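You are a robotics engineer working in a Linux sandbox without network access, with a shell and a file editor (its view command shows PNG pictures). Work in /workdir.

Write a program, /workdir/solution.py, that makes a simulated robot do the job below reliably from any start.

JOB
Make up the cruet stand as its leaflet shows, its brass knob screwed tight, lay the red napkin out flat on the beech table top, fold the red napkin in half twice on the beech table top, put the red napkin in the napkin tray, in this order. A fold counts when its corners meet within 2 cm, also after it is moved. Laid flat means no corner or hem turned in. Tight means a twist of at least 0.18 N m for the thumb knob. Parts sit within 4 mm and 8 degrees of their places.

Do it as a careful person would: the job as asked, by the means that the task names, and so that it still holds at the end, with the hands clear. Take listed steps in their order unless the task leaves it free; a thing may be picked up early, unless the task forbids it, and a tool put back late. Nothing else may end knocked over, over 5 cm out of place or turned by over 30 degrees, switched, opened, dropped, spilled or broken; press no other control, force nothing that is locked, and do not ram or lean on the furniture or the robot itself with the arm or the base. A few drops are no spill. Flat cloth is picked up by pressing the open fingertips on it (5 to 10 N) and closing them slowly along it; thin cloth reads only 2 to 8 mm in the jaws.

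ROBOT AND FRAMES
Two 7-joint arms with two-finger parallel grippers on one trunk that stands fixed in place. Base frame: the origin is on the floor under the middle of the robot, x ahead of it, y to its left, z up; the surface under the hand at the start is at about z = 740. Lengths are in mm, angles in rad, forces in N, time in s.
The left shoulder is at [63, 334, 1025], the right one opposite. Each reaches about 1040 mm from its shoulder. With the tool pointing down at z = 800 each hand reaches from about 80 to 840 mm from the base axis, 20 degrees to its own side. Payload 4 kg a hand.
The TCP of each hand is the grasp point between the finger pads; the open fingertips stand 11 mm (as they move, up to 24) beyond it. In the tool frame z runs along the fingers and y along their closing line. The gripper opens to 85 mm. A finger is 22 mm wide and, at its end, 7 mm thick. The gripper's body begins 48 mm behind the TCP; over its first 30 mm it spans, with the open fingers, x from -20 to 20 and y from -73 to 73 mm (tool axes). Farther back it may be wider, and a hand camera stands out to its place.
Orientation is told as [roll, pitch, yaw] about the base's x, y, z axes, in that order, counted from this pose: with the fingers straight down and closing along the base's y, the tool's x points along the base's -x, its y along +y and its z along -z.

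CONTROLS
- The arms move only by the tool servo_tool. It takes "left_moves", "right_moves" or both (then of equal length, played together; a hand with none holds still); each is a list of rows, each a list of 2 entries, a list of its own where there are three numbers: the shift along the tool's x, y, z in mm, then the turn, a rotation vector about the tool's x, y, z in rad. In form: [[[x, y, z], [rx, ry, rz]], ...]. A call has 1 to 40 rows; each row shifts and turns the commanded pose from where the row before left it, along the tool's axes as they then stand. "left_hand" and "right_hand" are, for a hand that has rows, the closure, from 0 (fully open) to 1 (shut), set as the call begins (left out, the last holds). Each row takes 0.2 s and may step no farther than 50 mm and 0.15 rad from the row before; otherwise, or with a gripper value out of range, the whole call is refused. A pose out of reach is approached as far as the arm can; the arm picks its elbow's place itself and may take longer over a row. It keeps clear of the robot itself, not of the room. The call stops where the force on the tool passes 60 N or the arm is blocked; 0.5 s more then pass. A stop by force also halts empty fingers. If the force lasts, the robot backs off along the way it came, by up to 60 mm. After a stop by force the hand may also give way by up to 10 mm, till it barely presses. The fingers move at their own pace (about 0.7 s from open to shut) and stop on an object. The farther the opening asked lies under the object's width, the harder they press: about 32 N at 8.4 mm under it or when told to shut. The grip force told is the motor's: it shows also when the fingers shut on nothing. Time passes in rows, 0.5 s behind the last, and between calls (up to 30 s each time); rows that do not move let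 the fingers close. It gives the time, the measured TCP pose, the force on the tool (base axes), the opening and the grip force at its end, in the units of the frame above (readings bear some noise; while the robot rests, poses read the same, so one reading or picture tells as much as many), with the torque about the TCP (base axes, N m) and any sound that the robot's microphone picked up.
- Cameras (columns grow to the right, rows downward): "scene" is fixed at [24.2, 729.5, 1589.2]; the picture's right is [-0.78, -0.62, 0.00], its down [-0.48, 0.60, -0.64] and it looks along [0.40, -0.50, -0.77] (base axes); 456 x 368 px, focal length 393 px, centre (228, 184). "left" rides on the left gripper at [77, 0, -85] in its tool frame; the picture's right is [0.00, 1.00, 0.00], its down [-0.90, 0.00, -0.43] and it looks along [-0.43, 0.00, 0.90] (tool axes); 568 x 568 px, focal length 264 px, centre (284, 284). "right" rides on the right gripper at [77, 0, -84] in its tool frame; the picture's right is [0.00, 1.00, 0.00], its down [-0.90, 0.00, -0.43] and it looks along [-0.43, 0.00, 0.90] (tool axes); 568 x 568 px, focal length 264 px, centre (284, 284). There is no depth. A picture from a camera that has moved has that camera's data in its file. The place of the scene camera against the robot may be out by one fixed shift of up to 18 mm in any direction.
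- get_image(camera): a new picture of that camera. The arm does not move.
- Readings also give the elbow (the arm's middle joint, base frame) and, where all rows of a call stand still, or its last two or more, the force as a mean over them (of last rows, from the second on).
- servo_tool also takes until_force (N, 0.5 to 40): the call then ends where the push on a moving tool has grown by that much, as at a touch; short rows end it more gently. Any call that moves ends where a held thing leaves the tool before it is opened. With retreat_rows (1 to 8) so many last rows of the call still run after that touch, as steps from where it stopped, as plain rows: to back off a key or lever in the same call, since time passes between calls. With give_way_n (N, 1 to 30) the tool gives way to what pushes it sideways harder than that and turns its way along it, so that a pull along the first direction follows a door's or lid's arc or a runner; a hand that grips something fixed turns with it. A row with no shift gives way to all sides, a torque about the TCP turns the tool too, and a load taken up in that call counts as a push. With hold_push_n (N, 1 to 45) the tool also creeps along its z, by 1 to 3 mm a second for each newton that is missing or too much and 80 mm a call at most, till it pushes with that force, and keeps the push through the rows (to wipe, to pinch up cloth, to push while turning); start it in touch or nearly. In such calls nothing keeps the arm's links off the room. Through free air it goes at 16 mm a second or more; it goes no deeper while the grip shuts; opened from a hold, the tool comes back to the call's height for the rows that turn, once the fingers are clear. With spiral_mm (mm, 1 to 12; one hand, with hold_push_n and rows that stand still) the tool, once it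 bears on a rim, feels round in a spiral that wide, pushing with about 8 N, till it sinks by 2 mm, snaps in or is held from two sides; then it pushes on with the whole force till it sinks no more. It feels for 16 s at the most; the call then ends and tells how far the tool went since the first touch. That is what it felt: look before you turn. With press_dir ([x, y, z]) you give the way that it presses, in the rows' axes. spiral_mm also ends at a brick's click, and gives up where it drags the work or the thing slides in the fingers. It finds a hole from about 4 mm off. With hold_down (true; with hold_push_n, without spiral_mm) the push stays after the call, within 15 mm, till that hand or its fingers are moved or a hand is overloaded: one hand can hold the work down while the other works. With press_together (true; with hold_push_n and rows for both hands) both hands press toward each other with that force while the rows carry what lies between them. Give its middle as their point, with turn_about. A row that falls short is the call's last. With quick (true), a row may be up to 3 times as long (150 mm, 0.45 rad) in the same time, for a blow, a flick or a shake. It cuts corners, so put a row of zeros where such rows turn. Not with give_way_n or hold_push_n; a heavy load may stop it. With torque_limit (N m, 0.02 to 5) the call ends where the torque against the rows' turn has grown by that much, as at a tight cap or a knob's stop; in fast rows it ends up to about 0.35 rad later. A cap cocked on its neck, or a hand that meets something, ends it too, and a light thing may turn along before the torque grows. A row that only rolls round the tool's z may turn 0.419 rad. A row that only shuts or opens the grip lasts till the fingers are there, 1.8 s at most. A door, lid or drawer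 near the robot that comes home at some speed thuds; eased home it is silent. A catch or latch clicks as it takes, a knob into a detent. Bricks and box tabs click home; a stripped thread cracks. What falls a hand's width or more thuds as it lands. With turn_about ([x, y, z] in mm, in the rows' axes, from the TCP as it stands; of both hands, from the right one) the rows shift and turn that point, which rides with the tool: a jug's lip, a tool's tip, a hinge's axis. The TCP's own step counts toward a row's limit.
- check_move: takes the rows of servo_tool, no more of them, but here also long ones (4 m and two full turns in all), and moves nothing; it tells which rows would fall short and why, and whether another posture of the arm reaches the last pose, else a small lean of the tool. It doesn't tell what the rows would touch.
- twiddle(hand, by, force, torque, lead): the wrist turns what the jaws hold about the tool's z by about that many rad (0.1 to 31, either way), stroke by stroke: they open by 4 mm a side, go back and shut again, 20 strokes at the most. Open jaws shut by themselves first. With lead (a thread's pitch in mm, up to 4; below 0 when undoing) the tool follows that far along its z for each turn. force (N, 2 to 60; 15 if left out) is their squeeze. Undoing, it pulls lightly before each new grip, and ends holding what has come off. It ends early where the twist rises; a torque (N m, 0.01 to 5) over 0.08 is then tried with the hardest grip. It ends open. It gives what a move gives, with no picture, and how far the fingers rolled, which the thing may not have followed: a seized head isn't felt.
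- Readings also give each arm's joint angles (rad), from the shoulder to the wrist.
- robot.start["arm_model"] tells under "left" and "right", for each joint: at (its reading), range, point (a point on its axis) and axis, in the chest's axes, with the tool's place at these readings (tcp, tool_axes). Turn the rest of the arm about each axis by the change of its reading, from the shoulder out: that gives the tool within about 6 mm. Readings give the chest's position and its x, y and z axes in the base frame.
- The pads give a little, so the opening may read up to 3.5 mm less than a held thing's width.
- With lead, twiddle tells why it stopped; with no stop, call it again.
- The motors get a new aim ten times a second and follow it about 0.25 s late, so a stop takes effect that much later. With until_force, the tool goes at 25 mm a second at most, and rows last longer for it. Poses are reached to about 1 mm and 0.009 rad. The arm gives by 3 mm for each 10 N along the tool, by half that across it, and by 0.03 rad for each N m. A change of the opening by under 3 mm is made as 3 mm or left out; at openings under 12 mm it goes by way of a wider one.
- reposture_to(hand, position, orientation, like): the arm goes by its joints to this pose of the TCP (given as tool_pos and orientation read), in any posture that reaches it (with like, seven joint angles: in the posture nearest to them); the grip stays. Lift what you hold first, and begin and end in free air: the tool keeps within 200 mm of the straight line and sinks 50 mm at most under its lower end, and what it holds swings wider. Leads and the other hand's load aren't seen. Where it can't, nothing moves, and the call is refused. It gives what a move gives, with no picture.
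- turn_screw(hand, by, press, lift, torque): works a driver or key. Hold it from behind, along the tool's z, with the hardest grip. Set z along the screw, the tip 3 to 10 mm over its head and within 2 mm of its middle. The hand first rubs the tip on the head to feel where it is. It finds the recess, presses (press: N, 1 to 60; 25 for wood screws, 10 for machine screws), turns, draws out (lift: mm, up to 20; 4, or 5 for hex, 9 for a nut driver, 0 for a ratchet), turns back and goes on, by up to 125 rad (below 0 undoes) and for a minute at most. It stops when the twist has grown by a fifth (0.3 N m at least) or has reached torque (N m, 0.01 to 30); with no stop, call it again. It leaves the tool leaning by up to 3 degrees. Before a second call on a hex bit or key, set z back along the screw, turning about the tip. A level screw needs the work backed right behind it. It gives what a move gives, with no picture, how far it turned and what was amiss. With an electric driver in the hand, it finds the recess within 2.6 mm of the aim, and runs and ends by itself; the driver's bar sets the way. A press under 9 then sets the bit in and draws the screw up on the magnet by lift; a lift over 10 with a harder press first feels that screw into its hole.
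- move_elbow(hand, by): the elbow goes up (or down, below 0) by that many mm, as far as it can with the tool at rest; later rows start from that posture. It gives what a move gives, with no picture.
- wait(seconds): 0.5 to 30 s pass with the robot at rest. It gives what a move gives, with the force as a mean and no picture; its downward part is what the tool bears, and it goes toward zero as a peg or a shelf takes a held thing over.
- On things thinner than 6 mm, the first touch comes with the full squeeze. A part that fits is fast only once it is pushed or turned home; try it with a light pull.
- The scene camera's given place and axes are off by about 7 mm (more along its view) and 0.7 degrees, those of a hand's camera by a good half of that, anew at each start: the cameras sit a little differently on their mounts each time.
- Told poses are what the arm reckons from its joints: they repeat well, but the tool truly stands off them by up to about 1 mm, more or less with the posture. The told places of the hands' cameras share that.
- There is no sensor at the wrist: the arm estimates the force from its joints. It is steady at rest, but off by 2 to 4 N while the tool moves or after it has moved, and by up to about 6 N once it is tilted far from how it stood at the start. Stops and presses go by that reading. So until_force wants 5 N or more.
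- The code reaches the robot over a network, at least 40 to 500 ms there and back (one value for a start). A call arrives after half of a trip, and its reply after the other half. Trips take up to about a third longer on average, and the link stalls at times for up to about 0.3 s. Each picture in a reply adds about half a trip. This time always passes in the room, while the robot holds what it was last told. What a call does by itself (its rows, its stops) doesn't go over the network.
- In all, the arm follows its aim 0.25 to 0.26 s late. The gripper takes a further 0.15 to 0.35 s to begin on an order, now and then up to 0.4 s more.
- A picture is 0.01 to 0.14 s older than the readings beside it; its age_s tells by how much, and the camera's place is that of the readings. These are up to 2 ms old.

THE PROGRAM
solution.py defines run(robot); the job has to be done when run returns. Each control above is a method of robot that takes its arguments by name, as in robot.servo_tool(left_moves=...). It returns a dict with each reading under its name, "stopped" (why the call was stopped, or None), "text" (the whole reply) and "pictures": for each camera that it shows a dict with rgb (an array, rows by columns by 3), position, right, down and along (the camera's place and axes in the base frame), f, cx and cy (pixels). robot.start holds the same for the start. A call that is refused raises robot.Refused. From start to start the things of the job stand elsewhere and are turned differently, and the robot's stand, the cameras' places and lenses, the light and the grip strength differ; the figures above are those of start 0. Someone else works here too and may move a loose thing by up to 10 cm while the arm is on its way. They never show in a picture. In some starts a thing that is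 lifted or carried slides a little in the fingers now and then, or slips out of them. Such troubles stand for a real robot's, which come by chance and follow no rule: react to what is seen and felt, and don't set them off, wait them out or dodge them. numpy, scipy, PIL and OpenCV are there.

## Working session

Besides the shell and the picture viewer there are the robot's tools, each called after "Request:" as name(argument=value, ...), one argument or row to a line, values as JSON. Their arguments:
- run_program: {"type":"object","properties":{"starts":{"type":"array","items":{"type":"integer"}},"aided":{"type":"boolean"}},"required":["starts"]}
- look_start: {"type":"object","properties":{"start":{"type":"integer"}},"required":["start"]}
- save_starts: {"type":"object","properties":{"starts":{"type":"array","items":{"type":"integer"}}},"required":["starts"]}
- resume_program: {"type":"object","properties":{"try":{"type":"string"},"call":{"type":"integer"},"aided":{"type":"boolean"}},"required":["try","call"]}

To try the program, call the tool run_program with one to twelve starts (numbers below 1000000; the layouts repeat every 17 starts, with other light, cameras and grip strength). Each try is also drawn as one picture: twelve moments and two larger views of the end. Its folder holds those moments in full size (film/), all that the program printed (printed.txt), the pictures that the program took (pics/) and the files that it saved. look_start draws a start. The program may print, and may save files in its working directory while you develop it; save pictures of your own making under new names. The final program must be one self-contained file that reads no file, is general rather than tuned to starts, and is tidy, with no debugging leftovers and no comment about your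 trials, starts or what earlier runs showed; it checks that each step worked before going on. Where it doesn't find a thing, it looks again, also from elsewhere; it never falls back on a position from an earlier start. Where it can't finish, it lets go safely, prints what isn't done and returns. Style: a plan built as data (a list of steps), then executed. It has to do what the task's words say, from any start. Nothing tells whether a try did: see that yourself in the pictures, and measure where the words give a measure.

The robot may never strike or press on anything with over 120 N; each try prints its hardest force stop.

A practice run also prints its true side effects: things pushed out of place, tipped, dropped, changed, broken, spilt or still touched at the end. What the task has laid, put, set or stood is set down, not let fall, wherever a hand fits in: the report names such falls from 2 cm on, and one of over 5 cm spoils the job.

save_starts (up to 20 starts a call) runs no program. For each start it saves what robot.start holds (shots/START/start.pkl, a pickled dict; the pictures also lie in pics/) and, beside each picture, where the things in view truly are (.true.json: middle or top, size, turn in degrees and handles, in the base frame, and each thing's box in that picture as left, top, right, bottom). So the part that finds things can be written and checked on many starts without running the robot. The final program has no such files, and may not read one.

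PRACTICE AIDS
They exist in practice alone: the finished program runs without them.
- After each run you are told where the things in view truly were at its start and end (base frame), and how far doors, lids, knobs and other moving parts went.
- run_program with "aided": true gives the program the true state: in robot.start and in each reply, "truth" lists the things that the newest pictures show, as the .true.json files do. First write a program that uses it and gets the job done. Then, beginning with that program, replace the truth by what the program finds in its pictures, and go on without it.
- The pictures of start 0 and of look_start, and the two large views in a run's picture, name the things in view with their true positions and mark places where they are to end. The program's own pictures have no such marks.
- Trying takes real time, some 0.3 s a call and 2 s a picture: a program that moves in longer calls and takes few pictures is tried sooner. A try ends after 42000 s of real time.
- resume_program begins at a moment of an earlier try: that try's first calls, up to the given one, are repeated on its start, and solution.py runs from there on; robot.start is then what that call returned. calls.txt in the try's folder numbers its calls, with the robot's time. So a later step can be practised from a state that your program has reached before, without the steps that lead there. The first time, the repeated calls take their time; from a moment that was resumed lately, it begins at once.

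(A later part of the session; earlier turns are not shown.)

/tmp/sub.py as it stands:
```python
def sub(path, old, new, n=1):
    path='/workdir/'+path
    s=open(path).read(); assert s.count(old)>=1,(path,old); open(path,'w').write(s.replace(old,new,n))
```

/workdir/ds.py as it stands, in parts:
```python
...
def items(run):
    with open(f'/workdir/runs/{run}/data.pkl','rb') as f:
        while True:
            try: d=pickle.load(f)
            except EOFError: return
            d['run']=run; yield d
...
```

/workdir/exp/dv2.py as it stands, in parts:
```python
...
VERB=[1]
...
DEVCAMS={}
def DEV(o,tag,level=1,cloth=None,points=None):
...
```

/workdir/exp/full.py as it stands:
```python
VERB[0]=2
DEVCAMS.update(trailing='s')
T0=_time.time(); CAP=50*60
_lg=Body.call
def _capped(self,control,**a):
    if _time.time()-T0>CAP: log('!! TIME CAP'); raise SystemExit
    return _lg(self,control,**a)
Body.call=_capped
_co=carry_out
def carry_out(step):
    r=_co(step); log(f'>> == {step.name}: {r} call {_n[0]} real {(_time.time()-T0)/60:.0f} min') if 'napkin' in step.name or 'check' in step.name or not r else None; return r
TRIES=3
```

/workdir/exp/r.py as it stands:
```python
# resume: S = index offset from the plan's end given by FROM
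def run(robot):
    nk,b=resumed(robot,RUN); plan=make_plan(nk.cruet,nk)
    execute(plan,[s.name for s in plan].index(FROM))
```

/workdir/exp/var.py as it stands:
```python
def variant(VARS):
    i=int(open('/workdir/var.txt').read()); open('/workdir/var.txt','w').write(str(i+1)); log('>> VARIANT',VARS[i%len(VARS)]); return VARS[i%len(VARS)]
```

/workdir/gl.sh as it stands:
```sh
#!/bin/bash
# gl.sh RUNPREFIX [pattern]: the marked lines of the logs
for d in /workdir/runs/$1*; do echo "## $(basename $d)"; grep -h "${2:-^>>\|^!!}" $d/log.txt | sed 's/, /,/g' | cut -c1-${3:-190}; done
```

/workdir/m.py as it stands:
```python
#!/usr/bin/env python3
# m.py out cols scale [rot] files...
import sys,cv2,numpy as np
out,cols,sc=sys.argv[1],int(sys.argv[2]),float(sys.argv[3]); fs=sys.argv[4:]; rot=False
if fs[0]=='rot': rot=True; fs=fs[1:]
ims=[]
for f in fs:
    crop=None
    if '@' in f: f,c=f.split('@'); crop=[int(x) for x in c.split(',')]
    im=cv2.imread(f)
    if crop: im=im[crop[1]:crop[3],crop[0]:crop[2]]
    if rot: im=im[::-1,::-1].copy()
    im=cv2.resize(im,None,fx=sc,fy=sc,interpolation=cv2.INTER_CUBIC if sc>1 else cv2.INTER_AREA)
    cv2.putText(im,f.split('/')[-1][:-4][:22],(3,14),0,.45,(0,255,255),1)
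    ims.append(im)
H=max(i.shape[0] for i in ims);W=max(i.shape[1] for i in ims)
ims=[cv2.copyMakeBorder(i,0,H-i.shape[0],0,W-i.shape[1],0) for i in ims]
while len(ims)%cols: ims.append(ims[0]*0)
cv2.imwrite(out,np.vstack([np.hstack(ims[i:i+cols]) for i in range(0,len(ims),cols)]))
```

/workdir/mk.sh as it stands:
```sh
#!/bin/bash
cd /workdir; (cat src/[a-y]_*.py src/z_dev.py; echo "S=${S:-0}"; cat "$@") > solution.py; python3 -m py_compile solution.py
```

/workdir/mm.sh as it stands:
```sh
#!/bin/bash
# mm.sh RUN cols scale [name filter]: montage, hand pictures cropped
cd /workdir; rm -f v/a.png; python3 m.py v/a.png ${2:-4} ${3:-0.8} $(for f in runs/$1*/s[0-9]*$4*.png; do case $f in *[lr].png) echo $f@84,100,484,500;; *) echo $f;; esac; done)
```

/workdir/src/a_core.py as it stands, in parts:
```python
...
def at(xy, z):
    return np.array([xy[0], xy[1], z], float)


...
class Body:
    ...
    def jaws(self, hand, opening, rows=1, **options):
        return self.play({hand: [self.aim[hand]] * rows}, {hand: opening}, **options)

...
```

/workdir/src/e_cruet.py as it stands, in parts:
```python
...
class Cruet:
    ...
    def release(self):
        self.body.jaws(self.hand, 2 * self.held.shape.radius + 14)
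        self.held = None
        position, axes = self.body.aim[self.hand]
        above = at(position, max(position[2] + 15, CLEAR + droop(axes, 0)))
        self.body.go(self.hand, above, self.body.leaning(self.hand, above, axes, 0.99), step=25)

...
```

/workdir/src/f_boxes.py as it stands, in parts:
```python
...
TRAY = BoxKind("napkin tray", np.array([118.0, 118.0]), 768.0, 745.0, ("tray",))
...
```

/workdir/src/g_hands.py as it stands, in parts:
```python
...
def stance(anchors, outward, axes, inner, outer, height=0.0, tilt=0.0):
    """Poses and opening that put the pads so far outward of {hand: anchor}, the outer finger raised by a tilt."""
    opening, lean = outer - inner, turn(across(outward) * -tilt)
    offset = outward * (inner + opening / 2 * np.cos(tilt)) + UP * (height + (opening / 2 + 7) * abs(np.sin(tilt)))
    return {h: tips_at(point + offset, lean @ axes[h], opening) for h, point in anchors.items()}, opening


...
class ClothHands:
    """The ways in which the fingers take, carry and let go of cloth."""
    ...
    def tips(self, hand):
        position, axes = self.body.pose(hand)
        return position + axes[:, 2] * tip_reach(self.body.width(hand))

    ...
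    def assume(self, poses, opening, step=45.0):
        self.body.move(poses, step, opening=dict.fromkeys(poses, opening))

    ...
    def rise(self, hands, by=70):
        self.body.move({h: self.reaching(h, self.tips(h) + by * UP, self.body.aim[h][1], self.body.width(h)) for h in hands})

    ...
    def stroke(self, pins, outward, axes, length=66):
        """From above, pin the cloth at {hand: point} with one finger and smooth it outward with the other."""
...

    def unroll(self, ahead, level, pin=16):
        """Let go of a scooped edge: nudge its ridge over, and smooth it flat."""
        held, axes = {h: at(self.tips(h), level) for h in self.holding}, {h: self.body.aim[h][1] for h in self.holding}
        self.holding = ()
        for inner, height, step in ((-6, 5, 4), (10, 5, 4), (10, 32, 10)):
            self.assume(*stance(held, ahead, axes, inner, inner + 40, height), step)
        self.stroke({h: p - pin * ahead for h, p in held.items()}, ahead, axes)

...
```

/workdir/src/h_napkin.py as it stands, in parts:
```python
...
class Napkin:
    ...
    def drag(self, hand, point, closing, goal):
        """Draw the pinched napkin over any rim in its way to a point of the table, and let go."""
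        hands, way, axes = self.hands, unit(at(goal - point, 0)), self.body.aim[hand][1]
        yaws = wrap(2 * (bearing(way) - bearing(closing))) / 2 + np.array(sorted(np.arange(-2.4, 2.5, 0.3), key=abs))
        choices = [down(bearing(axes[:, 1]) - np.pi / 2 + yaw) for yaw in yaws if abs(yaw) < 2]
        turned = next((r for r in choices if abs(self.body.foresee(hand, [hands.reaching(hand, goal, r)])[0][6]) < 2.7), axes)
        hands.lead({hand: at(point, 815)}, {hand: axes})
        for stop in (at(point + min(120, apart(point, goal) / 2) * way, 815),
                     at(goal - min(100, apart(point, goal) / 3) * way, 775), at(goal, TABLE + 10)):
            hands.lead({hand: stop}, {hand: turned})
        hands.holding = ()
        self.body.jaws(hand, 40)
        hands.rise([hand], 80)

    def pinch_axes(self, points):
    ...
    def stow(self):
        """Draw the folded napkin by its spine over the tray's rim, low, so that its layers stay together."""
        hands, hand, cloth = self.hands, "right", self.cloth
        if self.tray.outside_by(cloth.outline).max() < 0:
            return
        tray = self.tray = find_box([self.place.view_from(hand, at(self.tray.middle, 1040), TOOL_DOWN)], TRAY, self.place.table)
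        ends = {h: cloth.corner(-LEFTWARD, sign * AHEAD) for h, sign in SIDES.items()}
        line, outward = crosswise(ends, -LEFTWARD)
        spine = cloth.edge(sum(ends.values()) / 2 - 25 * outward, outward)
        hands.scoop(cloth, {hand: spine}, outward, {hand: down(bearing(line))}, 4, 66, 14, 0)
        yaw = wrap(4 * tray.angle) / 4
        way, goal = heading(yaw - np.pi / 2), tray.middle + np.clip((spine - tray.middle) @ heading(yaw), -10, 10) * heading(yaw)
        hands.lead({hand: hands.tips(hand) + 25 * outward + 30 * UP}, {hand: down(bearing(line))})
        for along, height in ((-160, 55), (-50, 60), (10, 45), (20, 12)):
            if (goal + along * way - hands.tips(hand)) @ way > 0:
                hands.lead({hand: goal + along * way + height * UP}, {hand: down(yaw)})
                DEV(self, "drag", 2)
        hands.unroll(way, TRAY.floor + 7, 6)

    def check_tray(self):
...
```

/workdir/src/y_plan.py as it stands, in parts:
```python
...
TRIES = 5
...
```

Request:
resume_program(
  try="117_start4",
  call=528,
  aided=true,
)

```text
start 4: the program ran to its end; ended at 1073 s after 48 calls; force stops 0; side effects: none; picture: runs/121_start4/film.png
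truly, at the start (base frame, mm): cruet stand middle [565.0, 253.0, 803.0], turned -69.0 degrees; handle post middle [419.0, 491.0, 796.0], turned -93.0 degrees; salt shaker middle [400.0, 207.0, 778.0], turned 45.0 degrees; pepper shaker middle [279.0, 488.0, 778.0], turned 118.0 degrees; sesame oil cruet middle [468.0, 397.0, 784.0], turned -160.0 degrees; rice vinegar cruet middle [373.0, 306.0, 784.0], turned 91.0 degrees; thumb knob middle [346.0, 537.0, 756.0], turned 165.0 degrees; red napkin middle [661.0, -243.0, 770.0], its own corners [[610.0, -124.0, 759.0], [573.0, -307.0, 756.0], [730.0, -357.0, 757.0], [742.0, -178.0, 757.0]], 32% lying open; beech table top top [598.0, 50.0, 740.0], turned -90.0 degrees; napkin tray top [408.0, -270.0, 745.0], turned -90.0 degrees; linen basket middle [659.0, -244.0, 758.0], turned -95.0 degrees; peg board middle [389.0, 492.0, 755.0], turned -93.0 degrees; napkin tray middle [408.0, -270.0, 754.0], turned -90.0 degrees; leaflet middle [800.0, 292.0, 873.0], turned -86.0 degrees
truly, at the end (base frame, mm): cruet stand middle [563.0, 441.0, 803.0], turned -69.0 degrees; handle post middle [562.0, 441.0, 810.0], turned -75.0 degrees; salt shaker middle [512.0, 462.0, 790.0], turned 30.0 degrees; pepper shaker middle [540.0, 390.0, 790.0], turned -159.0 degrees; sesame oil cruet middle [584.0, 491.0, 796.0], turned 87.0 degrees; rice vinegar cruet middle [614.0, 418.0, 796.0], turned -120.0 degrees; thumb knob middle [563.0, 441.0, 865.0], turned 165.0 degrees; red napkin middle [420.0, -301.0, 751.0], its own corners [[501.0, -225.0, 748.0], [499.0, -230.0, 749.0], [500.0, -243.0, 760.0], [489.0, -231.0, 746.0]], 25% lying open; beech table top top [598.0, 50.0, 740.0], turned -90.0 degrees; napkin tray top [408.0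, -270.0, 745.0], turned -90.0 degrees; napkin tray middle [408.0, -270.0, 754.0], turned -90.0 degrees; peg board middle [389.0, 492.0, 755.0], turned -92.0 degrees; linen basket middle [657.0, -244.0, 758.0], turned -94.0 degrees; splash collar middle [373.0, -565.0, 753.0], turned -90.0 degrees
All steps are done.
```

```bash
cd /workdir; ./gl.sh 121; ./mm.sh 121 4 0.9
```

```text
## 121_start4
>> packet call 3 t 1021.9 open 0.27 area 0.25 order 3102 [550,211,741] [[11,12,1],[8,14,2],[13,1,13]] SPREAD 18 16
>>   size [167. 169.] 1.0
>>   same 0.76 0.04
>>   scooped  #24 order 3012 [555,204,741] [[9,14,2],[10,12,2],[10,3,12]] SPREAD 16 16 tips [([400,420,1069],85.3),([489,124,743],3.5)]
>>   drag     #27 order 0312 [500,-49,741] [[-9,-13,0],[-1,-3,1],[-1,-6,4]] SPREAD 15 15 tips [([400,420,1069],85.3),([424,-115,799],3.5)]
>>   drag     #29 order 3012 [490,-166,746] [[12,6,2],[10,4,3],[10,-2,13]] SPREAD 16 13 tips [([400,420,1069],85.3),([424,-225,804],3.5)]
>>   drag     #31 order 3012 [489,-214,746] [[12,7,1],[10,5,3],[8,-2,13]] SPREAD 15 13 tips [([400,420,1069],85.3),([424,-286,788],3.5)]
>>   drag     #33 order 3012 [489,-209,746] [[12,7,1],[9,5,2],[9,0,10]] SPREAD 13 13 tips [([400,420,1069],85.3),([424,-295,755],3.5)]
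>>   stroked  #45 order 3012 [489,-231,746] [[12,6,2],[10,1,3],[11,-12,14]] SPREAD 21 18 tips [([400,420,1069],85.3),([423,-322,798],66.1)]
>> stowed call 48 t 1072.6 open 0.25 area 0.233 order 3012 [489,-231,746] [[12,6,2],[10,1,3],[11,-12,14]] SPREAD 21 18
>>   size [159. 166.] 0.93
```

View /workdir/v/a.png

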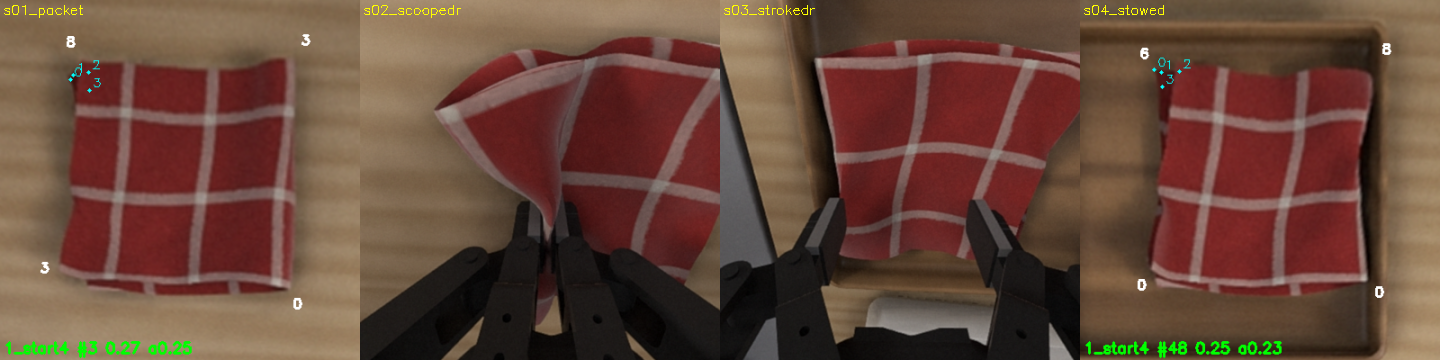

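```bash
cd /workdir; cat > /tmp/x.py <<'E'
RUN,FROM='117','check the second fold'; VERB[0]=2; TRIES=1
DEVCAMS.update(stroked='r',opened='r')
V=variant([dict(pin=18,length=76),dict(pin=10,length=66)])
def unroll(self,ahead,level,pin):
    held, axes = {h: at(self.tips(h), level) for h in self.holding}, {h: self.body.aim[h][1] for h in self.holding}
    self.holding=()
    self.assume(*stance(held,ahead,axes,-6,34,5)); self.assume(*stance(held,ahead,axes,-6,34,40),10); DEV(self,'opened')
    self.stroke({h:p-V['pin']*ahead for h,p in held.items()},ahead,axes,V['length'])
ClothHands.unroll=unroll
E
echo 0 > var.txt; S=4 ./mk.sh exp/dv2.py exp/var.py exp/r.py /tmp/x.py
```

```text
(no output)
```

Request:
resume_program(
  try="117_start4",
  call=528,
  aided=true,
)

```text
start 4: the program ran to its end; ended at 1073 s after 49 calls; force stops 0; side effects: none; picture: runs/122_start4/film.png
truly, at the start (base frame, mm): cruet stand middle [565.0, 253.0, 803.0], turned -69.0 degrees; handle post middle [419.0, 491.0, 796.0], turned -93.0 degrees; salt shaker middle [400.0, 207.0, 778.0], turned 45.0 degrees; pepper shaker middle [279.0, 488.0, 778.0], turned 118.0 degrees; sesame oil cruet middle [468.0, 397.0, 784.0], turned -160.0 degrees; rice vinegar cruet middle [373.0, 306.0, 784.0], turned 91.0 degrees; thumb knob middle [346.0, 537.0, 756.0], turned 165.0 degrees; red napkin middle [661.0, -243.0, 770.0], its own corners [[610.0, -124.0, 759.0], [573.0, -307.0, 756.0], [730.0, -357.0, 757.0], [742.0, -178.0, 757.0]], 32% lying open; beech table top top [598.0, 50.0, 740.0], turned -90.0 degrees; napkin tray top [408.0, -270.0, 745.0], turned -90.0 degrees; linen basket middle [659.0, -244.0, 758.0], turned -95.0 degrees; peg board middle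 [389.0, 492.0, 755.0], turned -93.0 degrees; napkin tray middle [408.0, -270.0, 754.0], turned -90.0 degrees; leaflet middle [800.0, 292.0, 873.0], turned -86.0 degrees
truly, at the end (base frame, mm): cruet stand middle [563.0, 441.0, 803.0], turned -69.0 degrees; handle post middle [562.0, 441.0, 810.0], turned -75.0 degrees; salt shaker middle [512.0, 462.0, 790.0], turned 30.0 degrees; pepper shaker middle [540.0, 390.0, 790.0], turned -159.0 degrees; sesame oil cruet middle [584.0, 491.0, 796.0], turned 87.0 degrees; rice vinegar cruet middle [614.0, 418.0, 796.0], turned -120.0 degrees; thumb knob middle [563.0, 441.0, 865.0], turned 165.0 degrees; red napkin middle [424.0, -287.0, 749.0], its own corners [[506.0, -210.0, 748.0], [504.0, -215.0, 749.0], [505.0, -229.0, 760.0], [494.0, -217.0, 746.0]], 26% lying open; beech table top top [598.0, 50.0, 740.0], turned -90.0 degrees; napkin tray top [408.0, -270.0, 745.0], turned -90.0 degrees; napkin tray middle [408.0, -270.0, 754.0], turned -90.0 degrees; peg board middle [389.0, 492.0, 755.0], turned -92.0 degrees; linen basket middle [657.0, -244.0, 758.0], turned -94.0 degrees; splash collar middle [373.0, -565.0, 753.0], turned -90.0 degrees
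All steps are done.
```

Request:
resume_program(
  try="117_start4",
  call=528,
  aided=true,
)

```text
start 4: the program ran to its end; ended at 1073 s after 47 calls; force stops 0; side effects: none; picture: runs/123_start4/film.png
truly, at the start (base frame, mm): cruet stand middle [565.0, 253.0, 803.0], turned -69.0 degrees; handle post middle [419.0, 491.0, 796.0], turned -93.0 degrees; salt shaker middle [400.0, 207.0, 778.0], turned 45.0 degrees; pepper shaker middle [279.0, 488.0, 778.0], turned 118.0 degrees; sesame oil cruet middle [468.0, 397.0, 784.0], turned -160.0 degrees; rice vinegar cruet middle [373.0, 306.0, 784.0], turned 91.0 degrees; thumb knob middle [346.0, 537.0, 756.0], turned 165.0 degrees; red napkin middle [661.0, -243.0, 770.0], its own corners [[610.0, -124.0, 759.0], [573.0, -307.0, 756.0], [730.0, -357.0, 757.0], [742.0, -178.0, 757.0]], 32% lying open; beech table top top [598.0, 50.0, 740.0], turned -90.0 degrees; napkin tray top [408.0, -270.0, 745.0], turned -90.0 degrees; linen basket middle [659.0, -244.0, 758.0], turned -95.0 degrees; peg board middle [389.0, 492.0, 755.0], turned -93.0 degrees; napkin tray middle [408.0, -270.0, 754.0], turned -90.0 degrees; leaflet middle [800.0, 292.0, 873.0], turned -86.0 degrees
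truly, at the end (base frame, mm): cruet stand middle [563.0, 441.0, 803.0], turned -69.0 degrees; handle post middle [562.0, 441.0, 810.0], turned -75.0 degrees; salt shaker middle [512.0, 462.0, 790.0], turned 30.0 degrees; pepper shaker middle [540.0, 390.0, 790.0], turned -159.0 degrees; sesame oil cruet middle [584.0, 491.0, 796.0], turned 87.0 degrees; rice vinegar cruet middle [614.0, 418.0, 796.0], turned -120.0 degrees; thumb knob middle [563.0, 441.0, 865.0], turned 165.0 degrees; red napkin middle [418.0, -314.0, 752.0], its own corners [[496.0, -236.0, 748.0], [494.0, -240.0, 749.0], [496.0, -258.0, 760.0], [485.0, -244.0, 746.0]], 24% lying open; beech table top top [598.0, 50.0, 740.0], turned -90.0 degrees; napkin tray top [408.0, -270.0, 745.0], turned -90.0 degrees; napkin tray middle [408.0, -270.0, 754.0], turned -90.0 degrees; peg board middle [389.0, 492.0, 755.0], turned -92.0 degrees; linen basket middle [657.0, -244.0, 758.0], turned -94.0 degrees; splash collar middle [373.0, -565.0, 753.0], turned -90.0 degrees
All steps are done.
```

```bash
cd /workdir; ./gl.sh "12[23]" "VARI\|scooped\|opened\|stroked\|#33\|size\|^!!" 130; ./mm.sh "12[23]" 4 0.8
```

```text
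## 122_start4
>> VARIANT {'pin': 18,'length': 76}
>>   size [167. 169.] 1.0
>>   scooped  #25 order 3012 [555,207,741] [[9,13,3],[8,10,3],[7,1,13]] SPREAD 16 15 tips [([400,420,1069],85.3),([487,125,743],3.
#33 1057.4 servo R2 [425.7,-295.9,781.9] [-0.0,0.0,0.01] q[2.1,0.6,0.5,2.5] F[-1,-1,-1] w3.5 g24.7  [7s] 
>>   opened   #37 order 3012 [492,-213,746] [[11,7,2],[9,4,3],[8,-3,12]] SPREAD 14 13 tips [([400,420,1069],85.3),([428,-311,793],
>>   stroked  #46 order 3012 [494,-217,746] [[12,7,2],[10,2,3],[11,-12,14]] SPREAD 22 19 tips [([400,420,1069],85.3),([425,-316,79
>>   size [158. 167.] 0.95
## 123_start4
>> VARIANT {'pin': 10,'length': 66}
>>   size [167. 169.] 1.0
>>   scooped  #23 order 3012 [554,206,741] [[9,13,2],[10,10,2],[9,1,12]] SPREAD 15 15 tips [([400,420,1069],85.3),([486,125,743],3
#33 1058.7 servo R1 [423.2,-308.1,779.0] [-0.0,0.0,0.0] q[2.1,0.6,0.5,2.5] F[0,1,-1] w40.3 g0.1  [6s] 
>>   opened   #35 order 3012 [489,-213,746] [[12,8,2],[10,5,3],[7,-3,13]] SPREAD 16 14 tips [([400,420,1069],85.3),([423,-309,792]
>>   stroked  #44 order 3012 [485,-244,746] [[11,8,2],[9,4,3],[11,-14,14]] SPREAD 25 22 tips [([400,420,1069],85.3),([423,-318,796
>>   size [148. 169.] 0.87
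```

View /workdir/v/a.png

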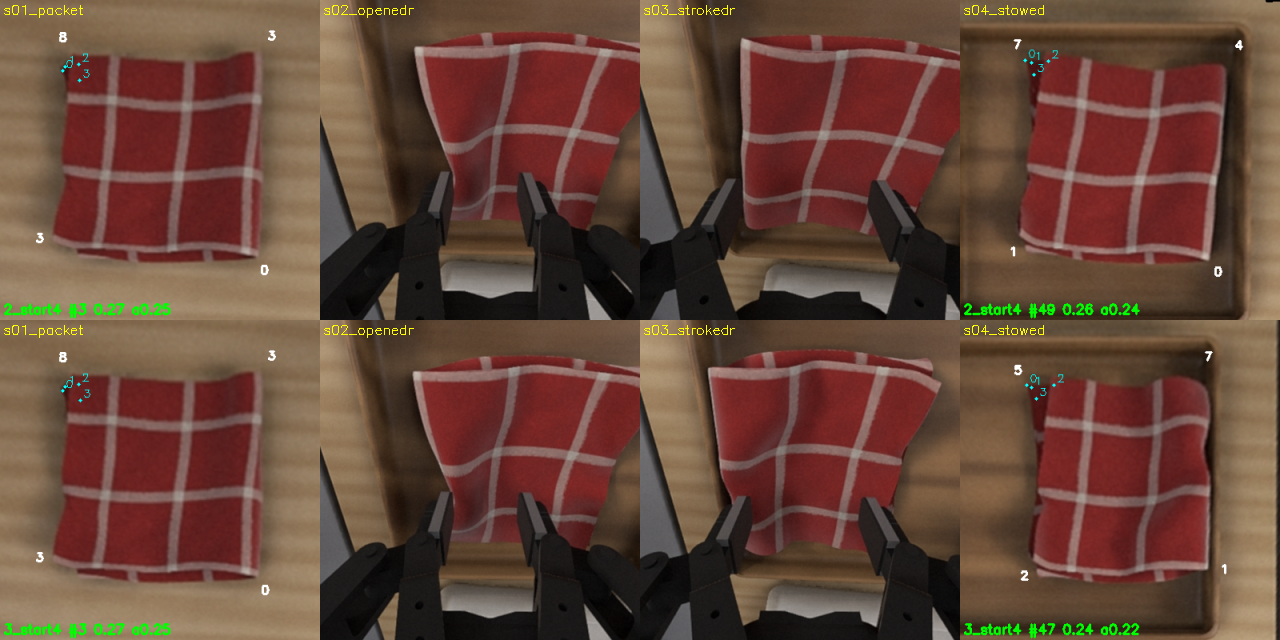

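```bash
cd /workdir; python3 - <<'E'
exec(open('/tmp/sub.py').read())
sub('src/h_napkin.py',"""        hands.unroll(way, TRAY.floor + 7, 6)
""","""        hands.release(way)
""")
sub('src/g_hands.py',"""    def unroll(self, ahead, level, pin=16):""","""    def release(self, ahead):
        \"\"\"Open the fingers without pushing on the cloth behind them, and rise.\"\"\"
        hands, self.holding = self.holding, ()
        self.assume(*stance({h: self.tips(h) for h in hands}, ahead, {h: self.body.aim[h][1] for h in hands}, -6, 34))
        self.rise(hands, 80)

    def unroll(self, ahead, level):""")
sub('src/g_hands.py',"p - pin * ahead","p - 16 * ahead")
sub('src/h_napkin.py',"""        hands.holding = ()
        self.body.jaws(hand, 40)
        hands.rise([hand], 80)
""","""        hands.release(self.body.aim[hand][1][:, 1] * [1, 1, 0])
""")
sub('exp/full.py',"DEVCAMS.update(trailing='s')","DEVCAMS.update(scooped='lr',pulled='s')")
E
sed -i 's/        hands.release(self.body.aim\[hand\]\[1\]\[:, 1\] \* \[1, 1, 0\])/        hands.release(heading(bearing(turned[:, 1])))/' src/h_napkin.py; grep -n "hands.release" src/h_napkin.py
S=0 ./mk.sh exp/dv2.py exp/full.py
```

```text
89:        hands.release(heading(bearing(turned[:, 1])))
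271:        hands.release(way)
```

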